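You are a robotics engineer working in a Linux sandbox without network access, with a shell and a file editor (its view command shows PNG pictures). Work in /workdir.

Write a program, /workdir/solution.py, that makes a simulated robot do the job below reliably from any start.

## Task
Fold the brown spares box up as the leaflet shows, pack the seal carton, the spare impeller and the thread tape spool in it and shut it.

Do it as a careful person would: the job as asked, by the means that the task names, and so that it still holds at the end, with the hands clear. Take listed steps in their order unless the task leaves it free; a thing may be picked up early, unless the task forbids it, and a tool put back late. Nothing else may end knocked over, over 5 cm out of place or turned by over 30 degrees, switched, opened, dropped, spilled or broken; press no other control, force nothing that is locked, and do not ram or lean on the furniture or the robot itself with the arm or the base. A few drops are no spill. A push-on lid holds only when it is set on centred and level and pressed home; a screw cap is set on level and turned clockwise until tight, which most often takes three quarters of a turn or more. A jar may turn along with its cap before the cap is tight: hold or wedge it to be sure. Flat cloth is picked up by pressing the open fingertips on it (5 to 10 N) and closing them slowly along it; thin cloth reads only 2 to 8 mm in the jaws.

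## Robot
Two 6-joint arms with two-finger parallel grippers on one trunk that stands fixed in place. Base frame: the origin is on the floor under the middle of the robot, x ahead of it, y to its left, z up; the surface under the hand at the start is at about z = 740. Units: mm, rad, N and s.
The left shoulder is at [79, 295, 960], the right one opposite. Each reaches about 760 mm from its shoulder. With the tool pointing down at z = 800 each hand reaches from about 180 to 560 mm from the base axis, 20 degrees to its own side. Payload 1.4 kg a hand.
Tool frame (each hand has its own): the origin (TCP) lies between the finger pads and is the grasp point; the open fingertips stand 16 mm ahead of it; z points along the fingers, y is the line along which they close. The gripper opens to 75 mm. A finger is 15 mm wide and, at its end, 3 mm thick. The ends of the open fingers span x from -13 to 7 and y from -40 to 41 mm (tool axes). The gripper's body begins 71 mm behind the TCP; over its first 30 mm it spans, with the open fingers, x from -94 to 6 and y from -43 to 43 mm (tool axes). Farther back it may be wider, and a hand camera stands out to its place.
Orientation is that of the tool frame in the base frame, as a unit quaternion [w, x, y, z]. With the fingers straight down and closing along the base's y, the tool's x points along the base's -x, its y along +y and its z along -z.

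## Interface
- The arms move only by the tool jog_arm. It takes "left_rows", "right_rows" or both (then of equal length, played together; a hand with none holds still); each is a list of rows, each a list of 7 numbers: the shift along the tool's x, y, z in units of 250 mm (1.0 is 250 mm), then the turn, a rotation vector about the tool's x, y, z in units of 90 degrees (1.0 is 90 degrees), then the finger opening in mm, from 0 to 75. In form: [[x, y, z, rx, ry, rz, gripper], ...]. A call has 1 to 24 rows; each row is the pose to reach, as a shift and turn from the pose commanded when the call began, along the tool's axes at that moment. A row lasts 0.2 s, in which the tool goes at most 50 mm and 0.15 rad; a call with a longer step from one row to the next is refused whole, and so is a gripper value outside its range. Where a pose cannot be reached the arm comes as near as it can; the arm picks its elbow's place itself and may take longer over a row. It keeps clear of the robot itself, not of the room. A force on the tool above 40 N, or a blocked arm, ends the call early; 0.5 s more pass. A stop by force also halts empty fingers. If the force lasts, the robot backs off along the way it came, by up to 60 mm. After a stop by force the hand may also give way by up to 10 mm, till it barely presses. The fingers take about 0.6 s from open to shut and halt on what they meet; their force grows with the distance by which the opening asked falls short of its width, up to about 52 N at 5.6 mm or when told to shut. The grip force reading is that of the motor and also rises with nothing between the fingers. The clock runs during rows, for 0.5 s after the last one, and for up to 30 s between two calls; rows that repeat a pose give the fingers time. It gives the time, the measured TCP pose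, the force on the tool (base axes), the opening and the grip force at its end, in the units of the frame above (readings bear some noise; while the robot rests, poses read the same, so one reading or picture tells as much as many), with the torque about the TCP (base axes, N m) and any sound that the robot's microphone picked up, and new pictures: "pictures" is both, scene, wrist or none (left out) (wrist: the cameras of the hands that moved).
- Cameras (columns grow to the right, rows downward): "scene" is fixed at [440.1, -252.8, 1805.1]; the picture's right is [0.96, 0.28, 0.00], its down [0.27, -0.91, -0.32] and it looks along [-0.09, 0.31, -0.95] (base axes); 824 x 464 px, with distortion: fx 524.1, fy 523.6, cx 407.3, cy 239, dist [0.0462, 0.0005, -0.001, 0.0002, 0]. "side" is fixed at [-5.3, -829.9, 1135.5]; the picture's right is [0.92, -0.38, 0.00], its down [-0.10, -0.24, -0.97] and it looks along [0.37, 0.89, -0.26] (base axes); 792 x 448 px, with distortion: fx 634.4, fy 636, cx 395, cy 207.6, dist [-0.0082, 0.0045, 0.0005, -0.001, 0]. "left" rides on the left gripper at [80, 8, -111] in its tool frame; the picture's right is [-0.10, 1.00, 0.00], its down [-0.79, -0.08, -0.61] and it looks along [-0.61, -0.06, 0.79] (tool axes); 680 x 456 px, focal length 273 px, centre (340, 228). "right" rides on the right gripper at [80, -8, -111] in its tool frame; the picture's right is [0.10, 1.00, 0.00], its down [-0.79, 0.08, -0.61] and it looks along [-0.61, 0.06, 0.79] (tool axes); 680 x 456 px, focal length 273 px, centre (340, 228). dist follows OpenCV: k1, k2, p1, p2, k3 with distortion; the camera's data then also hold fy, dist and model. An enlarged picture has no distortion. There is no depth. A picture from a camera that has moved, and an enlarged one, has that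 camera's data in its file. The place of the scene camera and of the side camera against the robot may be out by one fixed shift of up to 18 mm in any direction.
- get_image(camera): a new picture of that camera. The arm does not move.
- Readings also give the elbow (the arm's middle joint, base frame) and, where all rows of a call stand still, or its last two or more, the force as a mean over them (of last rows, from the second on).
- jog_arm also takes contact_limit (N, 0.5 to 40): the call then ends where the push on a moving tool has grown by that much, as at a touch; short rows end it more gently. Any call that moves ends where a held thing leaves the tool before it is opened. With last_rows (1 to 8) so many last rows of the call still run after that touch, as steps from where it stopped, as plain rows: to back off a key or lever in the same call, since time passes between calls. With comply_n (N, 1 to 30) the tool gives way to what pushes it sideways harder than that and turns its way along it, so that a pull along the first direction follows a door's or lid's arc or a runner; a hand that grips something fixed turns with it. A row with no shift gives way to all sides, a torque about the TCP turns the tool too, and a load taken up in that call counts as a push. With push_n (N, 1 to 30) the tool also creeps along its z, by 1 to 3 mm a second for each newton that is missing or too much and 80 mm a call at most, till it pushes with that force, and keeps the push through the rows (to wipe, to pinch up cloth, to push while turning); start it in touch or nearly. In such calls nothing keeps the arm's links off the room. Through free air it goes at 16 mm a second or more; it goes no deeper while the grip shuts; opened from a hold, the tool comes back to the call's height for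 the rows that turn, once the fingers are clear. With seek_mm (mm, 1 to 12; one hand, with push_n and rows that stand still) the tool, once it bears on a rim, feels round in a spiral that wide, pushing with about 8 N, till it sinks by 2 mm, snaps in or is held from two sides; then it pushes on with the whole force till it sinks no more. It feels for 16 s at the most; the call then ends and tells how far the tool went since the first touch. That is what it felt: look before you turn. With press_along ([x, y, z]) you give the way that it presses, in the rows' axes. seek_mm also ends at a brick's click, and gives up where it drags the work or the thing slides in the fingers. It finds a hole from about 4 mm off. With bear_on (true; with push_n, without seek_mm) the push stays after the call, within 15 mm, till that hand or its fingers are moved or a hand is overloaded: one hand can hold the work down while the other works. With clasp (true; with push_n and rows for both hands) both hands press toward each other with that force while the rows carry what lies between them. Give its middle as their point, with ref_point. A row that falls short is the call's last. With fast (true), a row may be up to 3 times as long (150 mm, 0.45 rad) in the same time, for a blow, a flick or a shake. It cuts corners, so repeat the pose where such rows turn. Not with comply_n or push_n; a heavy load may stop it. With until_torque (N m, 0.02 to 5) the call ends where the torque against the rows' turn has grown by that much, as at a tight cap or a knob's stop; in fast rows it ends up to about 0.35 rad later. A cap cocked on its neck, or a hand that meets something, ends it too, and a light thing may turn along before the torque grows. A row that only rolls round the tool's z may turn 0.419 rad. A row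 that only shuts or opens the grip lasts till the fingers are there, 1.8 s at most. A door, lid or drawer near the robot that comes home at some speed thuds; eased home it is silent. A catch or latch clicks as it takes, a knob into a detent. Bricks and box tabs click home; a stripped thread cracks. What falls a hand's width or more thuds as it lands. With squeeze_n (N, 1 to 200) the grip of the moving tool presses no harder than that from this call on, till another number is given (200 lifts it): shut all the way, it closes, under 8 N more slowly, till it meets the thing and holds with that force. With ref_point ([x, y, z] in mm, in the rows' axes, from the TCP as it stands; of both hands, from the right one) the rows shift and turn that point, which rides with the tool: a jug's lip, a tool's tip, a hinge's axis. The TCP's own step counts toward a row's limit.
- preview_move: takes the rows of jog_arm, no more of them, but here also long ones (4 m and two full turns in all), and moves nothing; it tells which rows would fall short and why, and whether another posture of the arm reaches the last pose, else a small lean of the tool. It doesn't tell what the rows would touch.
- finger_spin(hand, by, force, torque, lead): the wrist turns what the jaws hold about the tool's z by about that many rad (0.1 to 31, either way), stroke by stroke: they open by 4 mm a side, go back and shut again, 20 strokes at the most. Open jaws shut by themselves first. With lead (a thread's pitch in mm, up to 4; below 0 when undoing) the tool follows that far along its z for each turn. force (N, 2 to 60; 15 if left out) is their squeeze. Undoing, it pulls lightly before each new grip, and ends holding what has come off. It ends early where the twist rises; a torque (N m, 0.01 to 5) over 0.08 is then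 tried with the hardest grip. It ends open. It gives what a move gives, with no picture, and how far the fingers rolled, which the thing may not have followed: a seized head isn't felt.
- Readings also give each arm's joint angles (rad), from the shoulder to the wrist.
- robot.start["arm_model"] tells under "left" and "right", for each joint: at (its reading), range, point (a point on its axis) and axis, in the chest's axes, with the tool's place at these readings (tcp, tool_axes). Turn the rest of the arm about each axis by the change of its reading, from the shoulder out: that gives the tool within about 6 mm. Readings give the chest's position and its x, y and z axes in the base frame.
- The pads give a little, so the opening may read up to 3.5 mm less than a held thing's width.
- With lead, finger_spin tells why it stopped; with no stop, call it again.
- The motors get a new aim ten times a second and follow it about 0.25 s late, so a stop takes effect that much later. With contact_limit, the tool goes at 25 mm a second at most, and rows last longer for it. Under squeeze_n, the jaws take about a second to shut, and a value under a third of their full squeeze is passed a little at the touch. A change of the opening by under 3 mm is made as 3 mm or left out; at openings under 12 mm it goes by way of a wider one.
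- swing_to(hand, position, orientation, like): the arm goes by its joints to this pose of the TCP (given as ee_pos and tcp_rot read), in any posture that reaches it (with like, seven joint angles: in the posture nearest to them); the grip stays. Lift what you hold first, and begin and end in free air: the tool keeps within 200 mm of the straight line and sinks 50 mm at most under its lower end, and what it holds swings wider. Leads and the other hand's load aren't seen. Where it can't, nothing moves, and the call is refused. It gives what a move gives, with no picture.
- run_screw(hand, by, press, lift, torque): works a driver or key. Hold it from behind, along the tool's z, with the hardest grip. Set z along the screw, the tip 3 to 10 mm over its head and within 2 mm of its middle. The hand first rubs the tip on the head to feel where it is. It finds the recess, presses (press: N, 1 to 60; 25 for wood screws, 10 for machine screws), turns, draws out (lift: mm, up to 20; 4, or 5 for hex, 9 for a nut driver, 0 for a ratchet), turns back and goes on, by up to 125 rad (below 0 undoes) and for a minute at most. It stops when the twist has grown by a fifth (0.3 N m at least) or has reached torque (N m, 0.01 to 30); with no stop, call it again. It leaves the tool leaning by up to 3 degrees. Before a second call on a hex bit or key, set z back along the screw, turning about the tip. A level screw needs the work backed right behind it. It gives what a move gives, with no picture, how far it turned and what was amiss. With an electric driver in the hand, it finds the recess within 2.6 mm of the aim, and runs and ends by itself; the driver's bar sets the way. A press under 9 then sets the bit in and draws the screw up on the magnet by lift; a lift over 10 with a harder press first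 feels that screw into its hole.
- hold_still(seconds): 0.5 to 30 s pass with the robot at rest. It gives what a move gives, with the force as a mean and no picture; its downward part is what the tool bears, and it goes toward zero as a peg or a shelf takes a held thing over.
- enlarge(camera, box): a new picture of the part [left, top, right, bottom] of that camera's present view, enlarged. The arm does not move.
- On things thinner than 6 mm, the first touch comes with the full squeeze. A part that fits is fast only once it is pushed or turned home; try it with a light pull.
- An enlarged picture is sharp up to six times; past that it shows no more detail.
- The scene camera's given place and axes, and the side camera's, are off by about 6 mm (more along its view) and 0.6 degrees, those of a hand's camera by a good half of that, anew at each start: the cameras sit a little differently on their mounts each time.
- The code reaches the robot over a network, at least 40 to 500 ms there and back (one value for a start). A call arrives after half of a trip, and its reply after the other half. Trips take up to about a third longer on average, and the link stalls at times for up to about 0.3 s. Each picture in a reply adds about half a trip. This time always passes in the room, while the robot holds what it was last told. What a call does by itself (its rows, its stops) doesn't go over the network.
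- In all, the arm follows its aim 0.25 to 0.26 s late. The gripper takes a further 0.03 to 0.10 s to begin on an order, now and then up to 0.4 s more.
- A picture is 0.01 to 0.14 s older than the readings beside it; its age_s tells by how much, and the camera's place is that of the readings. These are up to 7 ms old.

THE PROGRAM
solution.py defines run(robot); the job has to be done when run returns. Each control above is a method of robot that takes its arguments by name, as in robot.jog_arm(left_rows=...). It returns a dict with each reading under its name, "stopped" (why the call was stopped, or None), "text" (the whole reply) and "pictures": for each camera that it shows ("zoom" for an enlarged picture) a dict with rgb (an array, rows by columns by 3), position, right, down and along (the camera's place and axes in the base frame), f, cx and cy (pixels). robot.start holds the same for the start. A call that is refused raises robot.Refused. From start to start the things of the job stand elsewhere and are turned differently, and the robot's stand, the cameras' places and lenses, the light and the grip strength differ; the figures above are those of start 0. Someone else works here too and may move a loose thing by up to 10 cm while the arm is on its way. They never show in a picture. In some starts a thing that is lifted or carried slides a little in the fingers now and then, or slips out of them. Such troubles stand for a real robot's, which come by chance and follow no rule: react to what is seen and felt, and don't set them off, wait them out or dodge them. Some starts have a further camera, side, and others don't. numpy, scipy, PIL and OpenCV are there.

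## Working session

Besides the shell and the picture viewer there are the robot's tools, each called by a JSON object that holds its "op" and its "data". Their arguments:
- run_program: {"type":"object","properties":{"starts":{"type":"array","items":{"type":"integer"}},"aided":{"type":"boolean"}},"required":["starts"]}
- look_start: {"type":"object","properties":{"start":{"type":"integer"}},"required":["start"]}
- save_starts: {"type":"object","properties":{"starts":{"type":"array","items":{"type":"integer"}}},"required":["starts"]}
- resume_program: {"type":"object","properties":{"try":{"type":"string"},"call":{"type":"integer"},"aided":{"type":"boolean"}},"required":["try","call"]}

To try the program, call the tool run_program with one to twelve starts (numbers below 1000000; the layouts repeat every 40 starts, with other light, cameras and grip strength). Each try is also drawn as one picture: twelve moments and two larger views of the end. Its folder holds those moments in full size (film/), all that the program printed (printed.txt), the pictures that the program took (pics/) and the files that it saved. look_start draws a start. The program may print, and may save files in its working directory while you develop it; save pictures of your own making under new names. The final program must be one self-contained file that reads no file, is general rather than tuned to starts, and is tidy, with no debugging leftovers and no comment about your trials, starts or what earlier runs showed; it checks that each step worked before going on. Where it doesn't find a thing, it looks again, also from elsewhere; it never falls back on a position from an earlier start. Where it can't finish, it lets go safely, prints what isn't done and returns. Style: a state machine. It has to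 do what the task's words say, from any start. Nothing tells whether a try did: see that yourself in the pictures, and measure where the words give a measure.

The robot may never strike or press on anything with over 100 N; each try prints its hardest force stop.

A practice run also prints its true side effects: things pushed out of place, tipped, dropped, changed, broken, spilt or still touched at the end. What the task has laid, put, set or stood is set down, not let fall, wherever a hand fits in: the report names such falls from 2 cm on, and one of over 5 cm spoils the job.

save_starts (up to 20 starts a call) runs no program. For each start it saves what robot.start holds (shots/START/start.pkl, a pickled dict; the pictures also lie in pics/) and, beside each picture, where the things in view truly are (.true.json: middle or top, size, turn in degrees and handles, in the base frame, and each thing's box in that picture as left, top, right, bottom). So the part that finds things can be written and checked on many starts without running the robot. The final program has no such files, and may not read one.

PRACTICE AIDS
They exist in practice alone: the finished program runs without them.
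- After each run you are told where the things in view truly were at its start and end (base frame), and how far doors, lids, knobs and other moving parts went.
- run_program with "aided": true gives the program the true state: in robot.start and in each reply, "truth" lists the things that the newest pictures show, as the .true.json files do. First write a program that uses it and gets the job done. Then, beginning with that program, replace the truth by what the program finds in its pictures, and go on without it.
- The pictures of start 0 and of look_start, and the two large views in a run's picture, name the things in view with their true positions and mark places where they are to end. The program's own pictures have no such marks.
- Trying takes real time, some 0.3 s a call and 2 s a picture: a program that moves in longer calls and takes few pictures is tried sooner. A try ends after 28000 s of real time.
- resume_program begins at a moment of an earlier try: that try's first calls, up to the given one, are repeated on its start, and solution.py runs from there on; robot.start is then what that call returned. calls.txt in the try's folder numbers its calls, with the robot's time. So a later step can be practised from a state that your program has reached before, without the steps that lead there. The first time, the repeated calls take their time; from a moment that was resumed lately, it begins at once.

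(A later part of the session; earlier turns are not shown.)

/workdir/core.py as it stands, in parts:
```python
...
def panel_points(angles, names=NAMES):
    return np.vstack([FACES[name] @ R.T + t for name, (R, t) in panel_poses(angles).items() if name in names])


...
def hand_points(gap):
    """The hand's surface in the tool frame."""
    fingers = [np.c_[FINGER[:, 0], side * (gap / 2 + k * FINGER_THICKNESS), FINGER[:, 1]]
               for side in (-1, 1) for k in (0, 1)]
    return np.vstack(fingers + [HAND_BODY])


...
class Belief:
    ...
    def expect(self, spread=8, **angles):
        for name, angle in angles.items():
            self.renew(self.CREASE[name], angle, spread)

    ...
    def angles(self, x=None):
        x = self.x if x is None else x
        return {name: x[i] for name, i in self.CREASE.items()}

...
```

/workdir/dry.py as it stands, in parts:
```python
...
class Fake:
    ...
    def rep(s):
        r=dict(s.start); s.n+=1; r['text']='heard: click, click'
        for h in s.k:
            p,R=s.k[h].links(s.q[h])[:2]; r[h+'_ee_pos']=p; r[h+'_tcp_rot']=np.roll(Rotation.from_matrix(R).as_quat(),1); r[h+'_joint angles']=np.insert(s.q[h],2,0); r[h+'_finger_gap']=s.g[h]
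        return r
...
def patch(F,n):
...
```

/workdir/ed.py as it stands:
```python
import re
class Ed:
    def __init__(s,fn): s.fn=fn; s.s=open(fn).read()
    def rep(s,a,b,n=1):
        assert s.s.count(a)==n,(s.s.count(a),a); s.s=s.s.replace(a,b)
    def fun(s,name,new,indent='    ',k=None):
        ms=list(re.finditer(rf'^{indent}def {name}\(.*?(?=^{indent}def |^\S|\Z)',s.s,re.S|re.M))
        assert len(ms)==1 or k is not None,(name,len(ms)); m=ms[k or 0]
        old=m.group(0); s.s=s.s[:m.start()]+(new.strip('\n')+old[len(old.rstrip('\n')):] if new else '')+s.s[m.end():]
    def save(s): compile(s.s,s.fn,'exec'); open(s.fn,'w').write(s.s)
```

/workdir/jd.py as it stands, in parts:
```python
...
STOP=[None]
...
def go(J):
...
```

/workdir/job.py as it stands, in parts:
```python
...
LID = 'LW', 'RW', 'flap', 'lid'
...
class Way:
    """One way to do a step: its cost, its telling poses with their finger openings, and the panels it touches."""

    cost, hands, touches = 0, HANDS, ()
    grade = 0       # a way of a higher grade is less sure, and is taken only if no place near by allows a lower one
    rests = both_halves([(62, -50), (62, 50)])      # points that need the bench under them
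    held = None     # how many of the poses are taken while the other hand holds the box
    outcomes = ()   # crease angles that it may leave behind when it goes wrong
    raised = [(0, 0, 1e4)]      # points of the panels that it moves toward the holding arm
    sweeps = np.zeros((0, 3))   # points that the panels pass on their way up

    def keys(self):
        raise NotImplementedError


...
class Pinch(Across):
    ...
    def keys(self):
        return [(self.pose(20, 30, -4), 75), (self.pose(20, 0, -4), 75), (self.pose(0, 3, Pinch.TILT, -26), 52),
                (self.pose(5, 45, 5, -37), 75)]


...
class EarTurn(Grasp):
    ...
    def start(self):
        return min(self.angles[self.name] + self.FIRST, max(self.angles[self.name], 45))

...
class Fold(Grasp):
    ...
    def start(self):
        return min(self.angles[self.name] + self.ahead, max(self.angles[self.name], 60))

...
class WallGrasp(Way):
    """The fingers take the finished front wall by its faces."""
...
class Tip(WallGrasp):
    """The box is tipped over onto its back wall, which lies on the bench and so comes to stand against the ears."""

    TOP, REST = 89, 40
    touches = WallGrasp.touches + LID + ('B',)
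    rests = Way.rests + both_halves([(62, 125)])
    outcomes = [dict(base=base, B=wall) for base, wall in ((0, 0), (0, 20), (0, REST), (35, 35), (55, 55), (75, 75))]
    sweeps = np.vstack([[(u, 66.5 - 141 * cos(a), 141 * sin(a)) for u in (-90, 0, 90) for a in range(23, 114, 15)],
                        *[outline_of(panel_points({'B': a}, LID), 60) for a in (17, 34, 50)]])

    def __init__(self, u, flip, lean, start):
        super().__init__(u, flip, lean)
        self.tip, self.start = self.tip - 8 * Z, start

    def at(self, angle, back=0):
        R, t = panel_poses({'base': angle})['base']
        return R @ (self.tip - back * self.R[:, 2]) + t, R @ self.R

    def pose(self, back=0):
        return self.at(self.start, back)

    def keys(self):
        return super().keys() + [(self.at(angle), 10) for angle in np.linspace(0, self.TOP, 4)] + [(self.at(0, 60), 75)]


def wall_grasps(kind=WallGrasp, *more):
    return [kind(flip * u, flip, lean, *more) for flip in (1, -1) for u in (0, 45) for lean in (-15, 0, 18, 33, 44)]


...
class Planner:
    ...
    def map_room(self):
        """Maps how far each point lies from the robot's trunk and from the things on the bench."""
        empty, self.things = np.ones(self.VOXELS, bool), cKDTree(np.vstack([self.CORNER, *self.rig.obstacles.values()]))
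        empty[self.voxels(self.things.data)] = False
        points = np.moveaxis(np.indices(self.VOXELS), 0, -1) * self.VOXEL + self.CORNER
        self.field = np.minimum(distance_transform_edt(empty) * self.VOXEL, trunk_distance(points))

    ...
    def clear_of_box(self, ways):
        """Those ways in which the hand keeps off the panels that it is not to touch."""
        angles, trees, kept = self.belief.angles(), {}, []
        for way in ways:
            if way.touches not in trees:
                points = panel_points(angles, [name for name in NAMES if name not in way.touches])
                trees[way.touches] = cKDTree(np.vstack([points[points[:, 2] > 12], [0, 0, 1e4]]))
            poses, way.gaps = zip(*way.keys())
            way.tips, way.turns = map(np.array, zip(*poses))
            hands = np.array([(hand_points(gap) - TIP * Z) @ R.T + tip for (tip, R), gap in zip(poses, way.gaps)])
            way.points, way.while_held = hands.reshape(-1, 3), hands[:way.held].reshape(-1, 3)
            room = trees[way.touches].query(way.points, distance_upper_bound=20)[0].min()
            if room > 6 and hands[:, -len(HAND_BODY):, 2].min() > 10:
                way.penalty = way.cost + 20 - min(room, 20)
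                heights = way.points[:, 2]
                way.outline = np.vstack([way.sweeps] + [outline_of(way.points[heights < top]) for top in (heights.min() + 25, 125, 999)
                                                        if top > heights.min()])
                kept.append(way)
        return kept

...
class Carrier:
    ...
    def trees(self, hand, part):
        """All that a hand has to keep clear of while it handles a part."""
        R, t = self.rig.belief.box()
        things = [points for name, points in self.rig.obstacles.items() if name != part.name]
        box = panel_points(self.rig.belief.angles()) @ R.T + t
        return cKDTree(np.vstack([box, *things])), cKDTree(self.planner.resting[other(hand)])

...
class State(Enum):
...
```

```bash
cd /workdir && cat sv.py; cat jd.py; cat build.py; cat dry.py; cat stub.py summ.py
```

```text
from itertools import islice
from core import *

# ---------------------------------------------------------------- the bench, the leaflet and the parts

BENCH_SIZE = 620, 1192
LEAFLET = np.array([(x, 192 * t, 265 * t) for x in range(-210, 211, 14) for t in np.linspace(0, 1, 24)])


def bench_colour(view, belief):
    """Redness, blueness and brightness of the bench round the box."""
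    ring = belief.box()[1] + [(r * np.cos(a), r * np.sin(a), 0) for r in (190, 240, 290) for a in np.arange(0, 6.28, .05)]
    u, v = np.clip(view.pixels(ring, *belief.camera(view)), 0, np.array(view.red.shape[::-1]) - 1).astype(int).T
    colours = np.c_[view.red[v, u], view.blue[v, u], view.light[v, u]][(view.hidden[v, u] == 0) & (view.card[v, u] < 0)]
    greenest = np.argsort(colours[:, 0] + colours[:, 1])
    return np.median(colours[greenest[:len(greenest) // 2]], 0)


def find_bench(view, belief, colour):
    """The least and the greatest x and y of the bench's free top."""
    xs, ys = np.arange(40, 800, 4.), np.arange(-800, 960, 4.)
    ground = np.stack(np.meshgrid(xs, ys, BENCH, indexing='ij'), -1)[:, :, 0]
    alike = (np.hypot(view.red - colour[0], view.blue - colour[1]) < .065) & (abs(view.light - colour[2]) < .6)
    evidence = np.where((view.card > 0) | (view.hidden > 0) & (view.hidden != view.BY_SHELF), 0, 2. * alike - 1)
    evidence = map_coordinates(evidence, view.pixels(ground, *belief.camera(view)).transpose(2, 0, 1)[::-1], order=0)
    front = np.argmax(np.cumsum(evidence[xs < 450][::-1, abs(ys - 50) < 400].mean(1))[::-1])
    length, rim = BENCH_SIZE[1] // 4, -np.ones(10)
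    fit = np.convolve(np.minimum(evidence[front + 8:front + 110].mean(0), .1), np.r_[2 * rim, np.ones(length), 2 * rim], 'valid')
    corner = np.array([xs[front], ys[np.argmax(fit) + len(rim)]])
    return np.array([corner, corner + BENCH_SIZE])


def find_leaflet(view, belief, colour):
    """Points on the leaflet, which leans back from its foot."""
    evidence = np.clip((view.light - colour[2] + 3 * (view.red - colour[0]) - .27) / .1, -1, 1) * (view.card < 0)
    rim = [(x, 192 * t, 265 * t) for x in (-232, 232) for t in np.linspace(0, 1, 12)]
    rim += [(x, -20, 0) for x in range(-210, 211, 14)]
    place = view.match(evidence, LEAFLET[::7], rim, np.array([640, 150, -np.pi / 2]), (200, 360, rad(48)), (20, 5), *belief.camera(view))
    return LEAFLET @ turn(Z, place[2]).T + [*place[:2], BENCH]


def circle(radius, height):
    return [(radius * np.cos(a), radius * np.sin(a), height) for a in np.arange(20) * np.pi / 10]


class Part:
    """A thing to be packed. The jaws close along its y; its place is its x, y and yaw."""

    name, corners, slot, is_round = '', None, None, True

    def __init__(self):
        self.place, self.moved_aside = None, False
        self.spot = None        # its place in the box frame, once it is packed
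        self.corners = np.array(self.corners, float)
        self.width, self.height = np.ptp(self.corners[:, 1:], axis=0)
        footprint = fill(outline_of(self.corners)[:, :2], 6)
        self.body = np.vstack([np.insert(footprint, 2, z, axis=1) for z in np.linspace(0, self.height, 4)])

    def coloured(self, view):
        """Where a picture has this part's colours."""
        raise NotImplementedError

    def catch(self, outward):
        """How far out from its middle lies the edge of its top over which a fingertip can draw it back."""
        top = self.corners[self.corners[:, 2] == self.height]
        return (top @ turn(Z, self.place[2]).T @ outward).max()

    def points(self, place, shape=None):
        floor = BENCH + CARD * (self.spot is not None)
        return (self.body if shape is None else shape) @ turn(Z, place[2]).T + [*place[:2], floor]

    def outline(self, view, camera, place):
        return cv2.convexHull(view.pixels(self.points(place, self.corners), *camera).clip(-3e3, 3e3).astype('f4'))[:, 0]

    def share_shown(self, view, camera, mask):
        """How much of the part shows in its colours where it is expected."""
        outline = self.outline(view, camera, self.place).round().astype('i4')
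        inside = cv2.fillConvexPoly(np.zeros_like(view.hidden), outline, 1) > 0
        return (mask & inside).sum() / (inside.sum() + 50)

    def find(self, view, camera, bounds, mask, screened):
        """The part's place in a picture, or None."""
        against = np.where(screened, 0, np.where(view.card > 0, .3, 1)).astype('f4')
        patches = cv2.morphologyEx(mask.astype('u1'), cv2.MORPH_CLOSE, np.ones((3, 3)))
        _, labels, stats, middles = cv2.connectedComponentsWithStats(patches)
        best = .55, None
        for label in 1 + np.flatnonzero(stats[1:, 4] > 40):
            place = np.array([*view.on_plane(middles[label], BENCH + self.height / 2, *camera)[:2], 0])
            if (place[:2] > bounds[0] - 20).all() and (place[:2] < bounds[1] + 20).all():
                score, place = self.fit(view, camera, (mask & (labels == label)) - against, place)
                expected = self.place is not None and np.linalg.norm(place[:2] - self.place[:2]) < 25
                best = max(best, (score + .3 * (expected and score > .55), place), key=lambda entry: entry[0])
        return best[1]

    def fit(self, view, camera, evidence, place):
        """Lays the part's outline over a patch of its colour; gives how well they agree, and the place."""
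        hull = self.outline(view, camera, place)
        size = np.ptp(hull, axis=0).max()
        if not (.25 < (evidence > 0).sum() / (cv2.contourArea(hull) + 1) < 1.6 and size < 300):
            return 0, place
        scale, corner = 60 / size, hull.mean(0) - size
        patch = cv2.warpAffine(evidence, np.c_[scale * np.eye(2), -scale * corner], (120, 120))

        def inside(place):
            corners = np.round((self.outline(view, camera, place) - corner) * scale * 16).astype('i4')
            return cv2.fillConvexPoly(np.zeros((120, 120), 'u1'), corners, 1, shift=4) > 0

        def best_of(places):
            return max(places, key=lambda place: patch[inside(place)].sum())

        moves = np.eye(3)[:2] if self.is_round else np.diag([1, 1, .04])
        for step in (6, 4, 3, 2, 2, 1, 1, .5, .5):
            if step > 2 and not self.is_round:
                place = best_of([place + yaw * Z for yaw in rad(np.arange(-90, 90, 10))])
            for move in moves:
                place = best_of([place + k * step * move for k in (0, -1, 1, -2, 2)])
        covered = inside(place)
        hits, spilt = patch[covered].clip(0).sum(), patch[~covered].clip(0).sum()
        misses = -patch[covered].clip(None, 0).sum()
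        return hits / (hits + misses + spilt + 1) * (hits > .4 * covered.sum()), place


class Carton(Part):
    name, slot, is_round = 'seal carton', (-53, -12), False
    corners = list(product((-20, 20), (-27.5, 27.5), (0, 24)))

    def coloured(self, view):
        return (view.blue > .12) & (view.blue - view.red > .24)


class Impeller(Part):
    name, slot = 'spare impeller', (-5, 29)
    corners = circle(26, 0) + circle(25, 11) + circle(7, 22)

    def coloured(self, view):
        return view.red > .42


class Spool(Part):
    name, slot = 'thread tape spool', (44, -16)
    corners = circle(27, 0) + circle(27, 18)

    def catch(self, outward):
        return -10      # the near edge of its hole

    def coloured(self, view):
        around = cv2.morphologyEx(view.light, cv2.MORPH_OPEN, np.ones((21, 21) if view.camera == 'scene' else (71, 71)))
        bright = view.light > np.maximum(around + .33, np.median(view.light[view.hidden == 0]) + .27)
        return bright & (abs(view.red - view.blue) < .27) | (view.red < -.33) & (view.blue < -.17)


class Scout:
    """Finds the bench and what is on it."""

    def __init__(self, rig):
        self.rig, self.belief = rig, rig.belief
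        self.bench, self.parts = None, [Impeller(), Carton(), Spool()]

    def survey(self):
        for hand in HANDS:
            self.rig.park(hand)
        self.belief.forget()
        view = self.rig.overview()
        self.belief.x[Belief.BOX] = 440, 100, 0
        if not self.belief.find_box(view, (220, 360, np.pi), (20, 8, 3)):
            raise Trouble('the blank is not to be seen')
        self.map_bench(view)
        for hand in HANDS:      # the hands' cameras also tell how the scene camera is off
            any(self.belief.explain([glance]) > .8 for glance in self.box_views(hand))
            self.rig.park(hand)
        view = self.rig.overview()
        if not self.belief.see_box(view):
            raise Trouble('the cameras do not agree on where the blank is')
        self.map_bench(view)
        for part in self.parts:
            self.locate(part)

    def map_bench(self, view):
        colour = bench_colour(view, self.belief)
        leaflet = self.rig.obstacles['leaflet'] = find_leaflet(view, self.belief, colour)
        view.hide(leaflet[::3], *self.belief.camera(view), 20)
        self.bench = find_bench(view, self.belief, colour)
        self.bench[1, 1] = max(self.bench[1, 1] - 30, self.rig.REST['left'][0][1] + 85)
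        walls = shell([*self.bench[0] - 20, BENCH], [*self.bench[1] + 10, BENCH + 360], 14)
        self.rig.obstacles['walls'] = walls[(walls[:, :2] > self.bench[1] + 9).any(1)]
        self.spot_parts(view)

    def walls_in_front(self, view, camera):
        """Where a picture shows the outsides of the box's panels."""
        (R, t), walls = self.belief.box(), np.zeros_like(view.hidden)
        for name, (Rp, tp) in panel_poses(self.belief.angles()).items():
            if (camera[0] - t - R @ tp) @ R @ Rp[:, 2] < 0:
                corners = (np.insert(PANELS[name][3], 2, 0, axis=1) @ Rp.T + tp) @ R.T + t
                cv2.fillPoly(walls, [view.pixels(corners, *camera).clip(-3e3, 3e3).astype('i4')], 1)
        return walls > 0

    def masks(self, view, camera):
        """Where a picture has each part's colours, and where a part might be behind something."""
        view.hide(self.rig.obstacles['leaflet'], *camera, 20)
        masks = [part.coloured(view) & (view.hidden == 0) for part in self.parts]
        return masks, np.any([*masks, view.hidden > 0, self.walls_in_front(view, camera)], 0)

    def sight(self, part, view, higher):
        """A part's place as seen by a camera that is higher than believed, or None."""
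        place, axes = self.belief.camera(view)
        camera = place + higher * Z, axes
        masks, screened = self.masks(view, camera)
        return part.find(view, camera, self.bench, masks[self.parts.index(part)], screened)

    def spot_parts(self, view):
        """Notes the places of those parts that a picture shows, and gives these parts."""
        camera, (R, t), yaw, seen = self.belief.camera(view), self.belief.box(), self.belief.x[Belief.BOX][2], []
        masks, screened = self.masks(view, camera)
        for part, mask in zip(self.parts, masks):
            if part.spot is not None:
                part.place = np.array([*(R[:2, :2] @ part.spot[:2] + t[:2]), part.spot[2] + yaw])
                share = part.share_shown(view, camera, mask)
                if share > .12 and (share < .6 or view.camera not in HANDS):     # it is there, but does not show its exact place
                    seen.append(part)
                    continue
            place = part.find(view, camera, self.bench, mask, screened)
            if place is None:
                continue
            if part.place is not None and view.camera not in HANDS and part.share_shown(view, camera, view.hidden > 0) > .1:
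                place = part.place.copy() if np.linalg.norm((place - part.place)[:2]) < 18 else place     # half hidden, but still there
            if part.place is not None:      # of the yaws that look alike, the nearest
                place[2] = part.place[2] + (not part.is_round) * ((place[2] - part.place[2] + np.pi / 2) % np.pi - np.pi / 2)
            spot = np.array([*(place[:2] - t[:2]) @ R[:2, :2], place[2] - yaw])
            inside = self.belief.angles()['F'] > 80 and (abs(spot[:2]) < (80, 60)).all()
            if inside or part.spot is None:     # a packed part is sought outside only once it has been missed in the box
                self.put_down(part, place, spot if inside else None)
                seen.append(part)
        return seen

    def put_down(self, part, place, spot=None):
        """Notes where a part lies: on the bench, in the box, or, with no place, nowhere that is known."""
        part.place, part.spot = place, spot
        self.rig.obstacles.pop(part.name, None)
        if place is not None and spot is None:
            self.rig.obstacles[part.name] = part.points(place)

    def viewpoints(self, hand, target):
        """Takes a hand to one pose after the other from which its camera sees a point of the bench."""
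        chain = self.rig.arms[hand].chain
        self.rig.park(other(hand))
        for swerve, back, up in ((0, 60, 160), (40, 110, 150), (-40, 110, 150), (0, 220, 200), (0, 60, 230)):
            away = (chain.foot - target) * [1, 1, 0]
            back, away = max(back, np.linalg.norm(away) - 430), turn(Z, rad(swerve)) @ unit(away)
            tip, R = (target + back * away) * [1, 1, 0] + (BENCH + up) * Z, upright(away, np.clip((back - 130) / 8, 0, 20))
            q = self.rig.solve(hand, tip, R, .05)
            if q is not None and self.rig.clearance(hand, q, 75, self.rig.surroundings(hand)) > 30:
                with suppress(Trouble):
                    self.rig.travel(hand, tip, R, 75)
                    yield self.rig.glance(hand)

    def nearer_hand(self, point):
        return min(HANDS, key=lambda hand: np.linalg.norm(self.rig.arms[hand].chain.foot - point))

    def box_views(self, hand):
        R, t = self.belief.box()
        return self.viewpoints(hand, t + 30 * R[:, 1])

    def look_round(self, outcomes):
        """Finds the box and the angles of its creases anew, from above and from both sides."""
        bent = {name: angle for name, angle in self.belief.angles().items() if abs(angle) > 8 or any(name in known for known in outcomes)}
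        guesses, views = [{**bent, **outcome} for outcome in ({}, *outcomes)], [self.rig.overview()]
        self.belief.box_nudged()
        self.belief.explain(views, guesses)
        for hand in HANDS:
            views += islice(self.box_views(hand), 1)
        self.belief.box_nudged(2, 1)
        if self.belief.explain(views, guesses, 1) < .5:
            self.belief.doubt_calibration()
            raise Trouble('the box is not to be made out')

    def count_packed(self):
        """Looks into the open box; a part that is not to be seen there has to be searched for."""
        missing = set(self.parts) - set(self.spot_parts(self.rig.overview()))
        for hand in HANDS:
            views = self.viewpoints(hand, self.belief.box()[1])
            while missing and (view := next(views, None)):
                missing -= set(self.spot_parts(view))
        for part in missing:
            self.put_down(part, None)

    def locate(self, part):
        """Searches the bench and the box for a part whose place is not known."""
        if part.place is not None:
            return
        for hand in HANDS:
            self.rig.park(hand)
        if part in self.spot_parts(self.rig.overview()):
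            return
        targets = [self.belief.box()[1]]
        targets += [np.array([*self.bench[0] + (x, y), BENCH]) for y in (160, 420, 700, 980) for x in (130, 380)]
        for count, target in product((1, 3), targets):
            if any(part in self.spot_parts(view) for view in islice(self.viewpoints(self.nearer_hand(target), target), count)):
                return
        raise Trouble(f'the {part.name} is not to be seen')
import sys; sys.path.insert(0,'/workdir')
from dev import *
import job,time
from job import *
def hook(J,d):
    def note(*a,hand=None,truth=False):
        if a==('SAVE',):
            if DUMP[0]: d.save(); print('SAVE',J.rig.robot.n)
            return
        t=' '.join(str(round(x,2) if isinstance(x,float) else x) for x in a)
        d.say(t,hand) if truth and d.aided else print(t)
    Folder.note=Carrier.note=staticmethod(note)
def start(robot,name=None,aided=True,dump=True):
    """name: pickle file of a saved Job"""
    DUMP[0]=dump and type(robot).__name__!='Fake'
    if name is None: J=Job(Count(robot)); extra=None
    else:
        J,n,extra=pickle.load(open(name if '/' in name else glob.glob(f'/workdir/runs/{name[:3]}_start{name.split("_")[1]}/s{name.split("_")[2]}.pkl')[0],'rb')); J.rig.robot=Count(robot,n)
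        B=J.belief
        if len(B.x)==59: B.x=np.insert(B.x,45,0); B.P=np.insert(np.insert(B.P,45,0,0),45,0,1); B.P[45,45]=.01
        if type(robot).__name__=='Fake':
            for h,a in J.rig.arms.items(): robot.cmd[h]=a.command; robot.q[h]=a.q; robot.g[h]=a.gap
    for k in('chosen','failed','barred'): J.folder.planner.__dict__.setdefault(k,[])
    d=Dev(J.rig,aided and 'truth' in robot.start); hook(J,d)
    if extra: d.ang={**extra[0],**d.ang}; d.th={**extra[1],**d.th}; d.said=extra[2]
    def save():
        r=J.rig; rob=r.robot; r.robot=None; r.reply={k:v for k,v in r.reply.items() if k!='pictures'}; p=J.folder.planner; keep=p.field,p.things; p.field=p.things=p.grid=None
        pickle.dump((J,rob.n,(d.ang,d.th,d.said)),open(f's{rob.n}.pkl','wb')); r.robot=rob; p.field,p.things=keep
    for st in State:
        def wrap(fn,st=st):
            def g(self):
                b=self.belief.x[Belief.BOX]; print(f'== {st.name} call {self.rig.robot.n} t={self.rig.reply["time"]:.0f} box ({b[0]:.0f},{b[1]:.0f},{deg(b[2]):.0f})')
                if DUMP[0]: self.goes[st]-=1; save(); self.goes[st]+=1
                if STOP[0] and STOP[0](self): raise Halt
                try: return fn(self)
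                except (ArithmeticError,LookupError,ValueError,cv2.error):
                    import traceback; print('CRASH',traceback.format_exc()); raise
            g.orig=fn; return g
        k=st.name.lower()
        if hasattr(Job,k): fn=getattr(Job,k); setattr(Job,k,wrap(getattr(fn,'orig',fn)))
    d.save=save
    return J,d
STOP=[None]
class Halt(Exception): pass
def go(J):
    if type(J.rig.robot.robot).__name__=='Fake':
        try: J.run()
        except Halt: print('halted')
        return
    import contextlib,traceback
    with open('log.txt','w',buffering=1) as f,contextlib.redirect_stdout(f):
        try: J.run()
        except Halt: print('halted')
        except Exception: print('CRASH',traceback.format_exc())
    L=open('log.txt').read().split('\n')
    print('\n'.join(l[:110] for l in L if l.startswith(('While','Not done','The box is','CRASH')))[-700:])
"""python build.py -> final.py (one file); python build.py s also copies it to solution.py"""
import re,sys,ast,shutil
HEAD='''"""Folds the spares box, packs the three parts in it and shuts it.

The arms are soft and their readings are off, so a Kalman filter keeps track of the joints' offsets, the cameras'
mounts, the box's place and its creases from the card's outline in the pictures. For each step a planner picks a
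hand, a grasp and a place for the box. A state machine takes the leaflet's steps one by one and checks each of them.
The wings and the flap are creased while the lid still lies flat; they go in when it is shut.
"""
import re
from collections import Counter
from contextlib import suppress
from enum import Enum
from itertools import compress, islice, product

import cv2
import numpy as np
from scipy.ndimage import distance_transform_edt, map_coordinates
from scipy.sparse import csr_matrix
from scipy.sparse.csgraph import dijkstra
from scipy.spatial import cKDTree
from scipy.spatial.transform import Rotation
'''
def body(fn):
    L=open(fn).read().split('\n'); i=max(k for k,l in enumerate(L) if l.startswith(('import ','from ')))
    return '\n'.join(L[i+1:]).strip('\n')
s=HEAD+'\n'+'\n\n\n'.join(body(f) for f in('core.py','sv.py','job.py'))+'\n'
s=s.replace("    def note(self, *args, **options):\n        pass\n\n","")
s='\n'.join(l for l in s.split('\n') if not re.match(r'\s*(self\.note\(|self\.label \+?= |view\.fit = )',l) and not l.endswith('# dev'))
assert 'note(' not in s.replace('note_failure(','') and '.label' not in s
from wrap import wrap; s=wrap(s); open('final.py','w').write(s); print(len(s.split('\n')),'lines')
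if 's' in sys.argv: shutil.copy('final.py','solution.py')
"""python dry.py layout [v]: whole job with a fake robot (no vision, no physics)"""
import sys,pickle,json,runpy,os,io,contextlib,glob,time
from jd import *
class Fake:
    class Refused(Exception): pass
    def __init__(s,n):
        s.start=pickle.load(open(f'/workdir/shots/{n}/start.pkl','rb')); s.start['stopped']=None; s.T={}
        for fn in glob.glob(f'/workdir/shots/{n}/pics/*.true.json'): s.T.update({t['name']:t for t in json.load(open(fn))['things']})
        s.k={h:Chain(s.start,h) for h in HANDS}; s.q={h:s.k[h].q0.copy() for h in s.k}; s.cmd={h:s.k[h].links(s.q[h])[:2] for h in s.k}; s.g={h:75 for h in s.k}; s.n=0; s.least=8; s.sq=200
    def rep(s):
        r=dict(s.start); s.n+=1; r['text']='heard: click, click'
        for h in s.k:
            p,R=s.k[h].links(s.q[h])[:2]; r[h+'_ee_pos']=p; r[h+'_tcp_rot']=np.roll(Rotation.from_matrix(R).as_quat(),1); r[h+'_joint angles']=np.insert(s.q[h],2,0); r[h+'_finger_gap']=s.g[h]
        return r
    def jog_arm(s,**k):
        for h in s.k:
            p0,R0=s.cmd[h]; prev=np.zeros(7)
            for r in k.get(h+'_rows',[]):
                r=np.array(r)
                assert np.linalg.norm(r[:3]-prev[:3])*250<50 and np.linalg.norm(log_rot(exp_rot(r[3:6]*np.pi/2)@exp_rot(prev[3:6]*np.pi/2).T))<.15, ('step',h,r-prev)
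                prev=r; s.cmd[h]=p,R=(p0+R0@r[:3]*250,R0@exp_rot(r[3:6]*np.pi/2)); q=s.k[h].solve(p+16*R[:,2],R,-.03)
                if q is None: raise Trouble(f'FAKE reach {h} {p}')
                s.q[h]=q; s.sq=k.get('squeeze_n',getattr(s,'sq',200)) if 1 else 0; s.g[h]=max(r[6],s.least)+12*(s.__dict__['sq']<9.5)
        return s.rep()
    def __getattr__(s,n): return lambda **k: s.rep()
def patch(F,n):
    Rig.glance=Rig.overview=lambda *a:None; Belief.explain=lambda *a:1; Folder.has_card=lambda *a:True; Rig.settle=Rig.touch_down=Scout.sight=lambda *a:None; Folder.lower=lambda s,h,w:s.rig.move(h,s.leg(w.pose(60)),s.leg(w.pose(5)))
    def survey(s):
        r=s.rig; b=F.T['brown spares box']; r.belief.x[Belief.BOX]=[*b['centre'][:2],rad(b['yaw'])]
        v=r.view(F.start['pictures']['scene'],'scene')
        for h in HANDS: r.park(h)
        s.map_bench(v); e,L=pickle.load(open('/workdir/state/env.pkl','rb'))[n]; s.bench[:,0]=e,e+620
        for p in s.parts: t=F.T[p.name]; s.put_down(p,np.array([*t['centre'][:2],rad(t['yaw']-90)]))
        for h in HANDS: list(islice(s.box_views(h),1)) or print('no viewpoint',h); r.park(h)
    Scout.survey=survey
    def spot(s,view):
        for p in s.parts:
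            if p.spot is not None: p.place=np.zeros(3)
            if p.place is None and hasattr(p,'pulled'): s.put_down(p,p.pulled); del p.pulled
        return s.parts
    Scout.spot_parts=spot
    pick,rel,pull=getattr(Carrier,'_o',None) or (Carrier.pick,Carrier.release,Carrier.pull); Carrier._o=pick,rel,pull
    def p2(s,h,part,take): F.least=np.ptp(part.corners@heading(take.direction+90)); pick(s,h,part,take)
    def r2(s,*a): F.least=8; rel(s,*a)
    def u2(s,part): part.pulled=part.place+80*unit([*(60,-300)-part.place[:2],0]); pull(s,part)
    Carrier.pick,Carrier.release,Carrier.pull=p2,r2,u2
def one(n,verbose=False):
    F=Fake(n); patch(F,n); f=io.StringIO(); t=time.time(); log=[]
    J,d=start(F,aided=False); J.GOES=8
    def note(*a,**k):
        if a[0]=='plan': log.append(a[2][0].split()[-1][:4]+"."+a[1][0]+str(a[2][2] if len(a[2])>2 else ""))
        if a[0]=='slide': log.append(f'>{"S" if a[2][0]=="hold" else ""}({a[3][0]:.0f},{a[3][1]:.0f},{a[4]%360:.0f})')
        if a[0] in('aside',' pulled'): log.append(a[0].strip().upper())
        print(*a)
    Folder.note=Carrier.note=staticmethod(note); STOP[0]=lambda J:J.state is State.RECOVER
    with contextlib.redirect_stdout(sys.stdout if verbose else f): go(J)
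    return f"{n} {' '.join(log)} {[l for l in f.getvalue().splitlines() if l.startswith(('While','Not','no '))]} {F.n}c {time.time()-t:.0f}s"
if __name__=='__main__':
    if 'v' in sys.argv: print(one(int(sys.argv[1]),True))
    else:
        from multiprocessing import Pool
        with Pool(2,maxtasksperchild=1) as p:
            for l in p.imap(one,map(int,sys.argv[1:])): print(l,flush=True)
import sys; sys.path.insert(0,'/workdir')
from jd import *
def run(robot):
    J,d=start(robot); J.GOES=10
    go(J)
import sys,glob,re
for d in sorted(glob.glob(f'/workdir/runs/{sys.argv[1]}_start*'),key=lambda d:int(d.split('start')[-1])):
    fn=d+'/log.txt' if glob.glob(d+'/log.txt') else d+'/printed.txt'
    L=open(fn).read().split('\n'); st=[l for l in L if l.startswith('== ')]
    from collections import Counter
    c=Counter(l.split()[1] for l in st)
    print(d.split('/')[-1], ' '.join(f'{k[:7]}{v}' for k,v in c.items()), st[-1].split()[3:5] if st else '')
    for i,l in enumerate(L):
        if l.startswith(('While','Not done','The box is','CRASH')): print('   ',i+1,l[:130].replace('While ',''))
```

```bash
cd /workdir && ls runs/108_start135 | head -50; head -40 runs/108_start135/log.txt | cut -c1-260
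```

```text
calls.txt
film
film.png
log.txt
look003X.pkl
look004X.pkl
look005X.pkl
pics
printed.txt
s419.pkl
s442.pkl
s454.pkl
s464.pkl
s474.pkl
s484.pkl
s494.pkl
s504.pkl
s514.pkl
s524.pkl
s534.pkl
s544.pkl
s554.pkl
solution.py
== BACK_WALL call 419 t=837 box (419,23,14)
slide left ('L', 1, 0) [440.   0.] 353.96
 seen {} {'B': -0.2, 'R': 89.1} [437, -5] -7.0
plan left ('wall', 0, -1, 18) None
 tipped 89 [1.3 0.8 2.5] {'LB': 89.4, 'B': 87.6, 'I': 99.8, 'RB': 89.4} [446, 61] -6.0 tilt 88 808.0 [  1.3  93.6 134. ] F[-0.   0.1  5.1] g9.0/51.0
  # 442 left hand out of reach, approached as far as the arm can: row 7 (row 7: joint 5 at its end (1 is at the shoulder); short by 6.0 mm and 0.0 rad)
While raising the back wall: a move was stopped: out of reach.
== RECOVER call 442 t=895 box (438,-1,-6)
  (look003 scene 0.00)
  (look004 left 0.00)
  (look005 right 0.00)
== BACK_WALL call 454 t=926 box (425,54,-6)
While raising the back wall: the box leaves the hand no room.
== RECOVER call 454 t=926 box (425,54,-6)
== BACK_WALL call 464 t=956 box (425,55,-6)
While raising the back wall: the box leaves the hand no room.
== RECOVER call 464 t=956 box (425,55,-6)
== BACK_WALL call 474 t=982 box (425,55,-6)
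While raising the back wall: the box leaves the hand no room.
== RECOVER call 474 t=982 box (425,55,-6)
== BACK_WALL call 484 t=1008 box (425,55,-6)
While raising the back wall: the box leaves the hand no room.
== RECOVER call 484 t=1008 box (425,55,-6)
== BACK_WALL call 494 t=1034 box (425,55,-6)
While raising the back wall: the box leaves the hand no room.
== RECOVER call 494 t=1034 box (425,55,-6)
== BACK_WALL call 504 t=1060 box (425,55,-6)
While raising the back wall: the box leaves the hand no room.
== RECOVER call 504 t=1060 box (425,55,-6)
== BACK_WALL call 514 t=1087 box (425,55,-6)
While raising the back wall: the box leaves the hand no room.
== RECOVER call 514 t=1087 box (425,55,-6)
== BACK_WALL call 524 t=1113 box (425,55,-6)
While raising the back wall: the box leaves the hand no room.
== RECOVER call 524 t=1113 box (425,55,-6)
== BACK_WALL call 534 t=1139 box (425,55,-6)
While raising the back wall: the box leaves the hand no room.
== RECOVER call 534 t=1139 box (425,55,-6)
== BACK_WALL call 544 t=1165 box (425,55,-6)
While raising the back wall: the box leaves the hand no room.
```

```bash
cd /workdir && cat > t_slip.py <<'EOF'
from dry import *
F=Fake(15); patch(F,15)
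import glob
fs=sorted(glob.glob('/workdir/runs/108_start135/s*.pkl'),key=lambda f:int(f.split('/s')[-1][:-4]))
print([f.split('/')[-1] for f in fs])
J,d=start(F,fs[2],aided=False,dump=False)
ang=J.belief.angles(); print({k:round(v) for k,v in ang.items()}, J.state)
for way in wall_grasps(Tip,ang['base']):
    out={}
    for name in NAMES:
        if name in way.touches: continue
        pts=panel_points(ang,[name]); pts=pts[pts[:,2]>12]
        if not len(pts): continue
        T=cKDTree(pts)
        r=[round(T.query((hand_points(g)-TIP*Z)@R.T+t)[0].min()) for (t,R),g in way.keys()]
        if min(r)<10: out[name]=r
    print(way.label,out)
EOF
python t_slip.py
```

```text
['s419.pkl', 's442.pkl', 's454.pkl', 's464.pkl', 's474.pkl', 's484.pkl', 's494.pkl', 's504.pkl', 's514.pkl', 's524.pkl', 's534.pkl', 's544.pkl', 's554.pkl']
{'base': 40, 'R': 91, 'L': 86, 'RB': 85, 'RF': 90, 'LB': 87, 'LF': 90, 'F': 90, 'T': 81, 'I': 98, 'B': 40, 'lid': 0, 'flap': -2, 'RW': 0, 'LW': 0} State.RECOVER
('wall', 0, 1, -15) {'base': [71, 27, 1, 4, 66, 110, 6], 'L': [51, 10, 2, 1, 41, 61, 6]}
('wall', 0, 1, 0) {'base': [74, 29, 4, 6, 67, 111, 8], 'L': [74, 34, 6, 15, 63, 79, 25]}
('wall', 0, 1, 18) {'base': [69, 27, 3, 4, 65, 110, 5]}
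('wall', 0, 1, 33) {'base': [63, 25, 2, 3, 64, 109, 1]}
('wall', 0, 1, 44) {'base': [57, 24, 2, 2, 63, 108, 1], 'R': [37, 35, 10, 20, 53, 67, 2]}
('wall', 45, 1, -15) {'base': [71, 27, 1, 4, 66, 110, 6]}
('wall', 45, 1, 0) {'base': [74, 29, 4, 6, 67, 111, 8]}
('wall', 45, 1, 18) {'base': [69, 27, 3, 4, 65, 110, 5], 'R': [25, 24, 9, 18, 36, 65, 10]}
('wall', 45, 1, 33) {'base': [63, 25, 2, 3, 64, 109, 1], 'R': [13, 14, 2, 4, 34, 65, 1]}
('wall', 45, 1, 44) {'base': [57, 24, 2, 2, 63, 108, 1], 'R': [5, 5, 2, 2, 30, 61, 1]}
('wall', 0, -1, -15) {'base': [71, 27, 1, 4, 66, 110, 6], 'R': [49, 10, 2, 2, 41, 62, 6]}
('wall', 0, -1, 0) {'base': [74, 29, 4, 5, 67, 111, 8], 'R': [70, 33, 4, 13, 61, 79, 24]}
('wall', 0, -1, 18) {'base': [69, 27, 3, 4, 65, 110, 5]}
('wall', 0, -1, 33) {'base': [63, 25, 2, 3, 64, 109, 1]}
('wall', 0, -1, 44) {'base': [57, 24, 2, 3, 63, 108, 2], 'L': [41, 39, 12, 24, 56, 69, 2]}
('wall', -45, -1, -15) {'base': [71, 27, 1, 4, 66, 110, 6], 'R': [55, 24, 13, 18, 46, 62, 8]}
('wall', -45, -1, 0) {'base': [74, 29, 4, 5, 67, 111, 8]}
('wall', -45, -1, 18) {'base': [69, 27, 3, 4, 65, 110, 5]}
('wall', -45, -1, 33) {'base': [63, 25, 2, 3, 64, 109, 1], 'L': [18, 18, 3, 7, 38, 66, 1]}
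('wall', -45, -1, 44) {'base': [57, 24, 2, 3, 63, 108, 2], 'L': [8, 9, 1, 1, 33, 60, 1]}
```

```bash
cd /workdir && cat > e22.py <<'EOF'
from ed import Ed
e=Ed('job.py')
e.rep("""    outcomes = ()   # crease angles that it may leave behind when it goes wrong
""","""    still = None    # how many of the poses are taken before the box goes along with the hand
    outcomes = ()   # crease angles that it may leave behind when it goes wrong
""")
e.rep("""    TOP, REST = 89, 40
    touches = WallGrasp.touches + LID + ('B',)
""","""    TOP, REST, still = 89, 40, 2
""")
e.rep("""            room = trees[way.touches].query(way.points, distance_upper_bound=20)[0].min()
""","""            room = trees[way.touches].query(hands[:way.still], distance_upper_bound=20)[0].min()
""")
e.save()
EOF
python e22.py && cat > t_slip.py <<'EOF'
from dry import *
F=Fake(15); patch(F,15)
import glob
fs=sorted(glob.glob('/workdir/runs/108_start135/s*.pkl'),key=lambda f:int(f.split('/s')[-1][:-4]))
J,d=start(F,fs[2],aided=False,dump=False)
J.folder.planner.map_room()
for base in (0,40,60,80):
    J.belief.expect(1,base=base,B=base)
    print(base,[w.label[1:] for w in J.folder.planner.clear_of_box(wall_grasps(Tip,base))])
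J.belief.expect(1,base=40,B=40)
J.state=State.BACK_WALL; J.goes.clear()
STOP[0]=lambda J:J.state in(State.RECOVER,State.PACK)
go(J)
EOF
python t_slip.py
```

```text
0 [(0, 1, -15), (0, 1, 0), (0, 1, 18), (0, 1, 33), (0, 1, 44), (45, 1, -15), (45, 1, 0), (45, 1, 18), (45, 1, 33), (0, -1, -15), (0, -1, 0), (0, -1, 18), (0, -1, 33), (0, -1, 44), (-45, -1, -15), (-45, -1, 0), (-45, -1, 18), (-45, -1, 33), (-45, -1, 44)]
40 [(0, 1, -15), (0, 1, 0), (0, 1, 18), (0, 1, 33), (0, 1, 44), (45, 1, -15), (45, 1, 0), (45, 1, 18), (45, 1, 33), (0, -1, -15), (0, -1, 0), (0, -1, 18), (0, -1, 33), (0, -1, 44), (-45, -1, -15), (-45, -1, 0), (-45, -1, 18), (-45, -1, 33), (-45, -1, 44)]
60 [(0, 1, -15), (0, 1, 0), (0, 1, 18), (0, 1, 33), (0, 1, 44), (45, 1, -15), (45, 1, 0), (45, 1, 18), (45, 1, 33), (0, -1, -15), (0, -1, 0), (0, -1, 18), (0, -1, 33), (0, -1, 44), (-45, -1, -15), (-45, -1, 0), (-45, -1, 18), (-45, -1, 33), (-45, -1, 44)]
80 [(0, 1, -15), (0, 1, 0), (0, 1, 18), (0, 1, 33), (0, 1, 44), (45, 1, -15), (45, 1, 0), (45, 1, 18), (45, 1, 33), (0, -1, -15), (0, -1, 0), (0, -1, 18), (0, -1, 33), (0, -1, 44), (-45, -1, -15), (-45, -1, 0), (-45, -1, 18), (-45, -1, 33), (-45, -1, 44)]
== BACK_WALL call 454 t=926 box (425,54,-6)
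slide left ('L', 1, 0) [440.   0.] -5.91
 seen {}
plan left ('wall', 0, -1, 18) None
 tipped 89 [ -2.7   1.4 -13.2]
 tipped 0 [-2.8  0.4 -4.9]
 seen {'B': '40+-6.0'}
== BACK_WALL call 469 t=0 box (440,0,-6)
== WINGS call 469 t=0 box (440,0,-6)
slide right ('L', -1, 0) [500. -40.] 24.09
 seen {}
plan left ('LW', -1, 46) ('wall', 0, -1, 18)
 before 40.0 0.0 0.27
 astride
 closed [ 0.3  2.2 -4.7]
 held [ 0.3 -0.1 -0.7]
 seen {'LW': '89+-4.0'}
== WINGS call 491 t=0 box (500,-40,24)
slide right ('L', 1, 0) [480. -40.] 54.09
 seen {}
plan left ('RW', 1, 46) ('wall', 0, -1, 18)
 before 40.0 0.0 0.17
 astride
 closed [-3.7  0.5 -3.9]
 held [-0.8  0.1  1.4]
 seen {'RW': '89+-4.0'}
== WINGS call 511 t=0 box (480,-40,54)
plan right ('flap', 1, 32) None
 before 40.0 0.0 -2.13
 astride
 closed [-1.7 -2.1 -5.7]
 held [-3.2 -0.4 -4.3]
 seen {'flap': '73+-4.0'}
== WINGS call 521 t=0 box (480,-40,54)
== PACK call 521 t=0 box (480,-40,54)
halted
```

{"op": "resume_program", "data": {"try": "101_start135", "call": 419, "aided": true}}

```text
start 135: the program ran to its end; ended at 1577 s after 418 calls; force stops 0; side effects: none; picture: runs/109_start135/film.png
truly, at the start (base frame, mm): brown spares box middle [422.0, 42.0, 741.0], turned 34.0 degrees; seal carton middle [326.0, -178.0, 752.0], turned -99.0 degrees; brown spares box inside top [421.0, 43.0, 743.0], turned 34.0 degrees; spare impeller middle [545.0, -195.0, 751.0], turned -108.0 degrees; thread tape spool middle [392.0, -341.0, 749.0], turned 55.0 degrees; brown spares box left back ear middle [276.0, 56.0, 741.0], turned to 0.0 degrees (shut 90.0, open 0.0); brown spares box left lid wing middle [234.0, 140.0, 741.0], turned to 0.0 degrees (shut 90.0, open 0.0); brown spares box left side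 middle [327.0, -21.0, 741.0], turned to -0.0 degrees (shut 90.0, open 0.0); brown spares box back wall middle [370.0, 120.0, 741.0], turned to -0.0 degrees (shut 90.0, open 0.0); brown spares box lid middle [321.0, 194.0, 741.0], turned to -0.0 degrees (shut 90.0, open 0.0); brown spares box left front ear middle [378.0, -99.0, 741.0], turned to -0.0 degrees (shut 90.0, open 0.0); brown spares box lid flap middle [275.0, 265.0, 741.0], turned to -0.0 degrees (shut 90.0, open 0.0); brown spares box front wall middle [474.0, -37.0, 741.0], turned to -0.0 degrees (shut 90.0, open 0.0); brown spares box right back ear middle [466.0, 182.0, 741.0], turned to 0.0 degrees (shut 90.0, open 0.0); brown spares box right lid wing middle [405.0, 253.0, 741.0], turned to 0.0 degrees (shut 90.0, open 0.0); brown spares box wall top middle [491.0, -63.0, 741.0], turned to -0.0 degrees (shut 90.0, open 0.0)
truly, at the end (base frame, mm): brown spares box middle [360.0, 73.0, 741.0], turned -15.0 degrees; brown spares box left back ear middle [321.0, 149.0, 769.0], turned to 89.5 degrees (shut 90.0, open 0.0); brown spares box back wall middle [377.0, 139.0, 769.0], turned to 87.8 degrees (shut 90.0, open 0.0); brown spares box left lid wing middle [281.0, 99.0, 773.0], turned to 88.2 degrees (shut 90.0, open 0.0); brown spares box left side middle [276.0, 95.0, 769.0], turned to 89.7 degrees (shut 90.0, open 0.0); brown spares box lid middle [362.0, 80.0, 794.0], turned to 94.5 degrees (shut 90.0, open 0.0)
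truly, parts that move: brown spares box left back ear turns from 90 (shut) to 0 (open) degrees: 0 at the start, 0 to 90.6 on the way, 89.5 at the end; brown spares box left lid wing turns from 90 (shut) to 0 (open) degrees: 0 at the start, 0 to 147.7 on the way, 88.2 at the end; brown spares box left side turns from 90 (shut) to 0 (open) degrees: -0 at the start, -0 to 89.7 on the way, 89.7 at the end; brown spares box back wall turns from 90 (shut) to 0 (open) degrees: -0 at the start, -1 to 90.4 on the way, 87.8 at the end; brown spares box lid turns from 90 (shut) to 0 (open) degrees: -0 at the start, -2.6 to 94.5 on the way, 94.5 at the end; brown spares box left front ear turns from 90 (shut) to 0 (open) degrees: -0 at the start, -0 to 90 on the way, 89.6 at the end; brown spares box lid flap turns from 90 (shut) to 0 (open) degrees: -0 at the start, -0 to 121.6 on the way, 85.3 at the end; brown spares box front wall turns from 90 (shut) to 0 (open) degrees: -0 at the start, -0 to 90.4 on the way, 89.6 at the end
While raising the back wall: a move was stopped: out of reach.
While packing the parts: something keeps the hand from coming down into the box.
The box is folded, packed and shut.
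```

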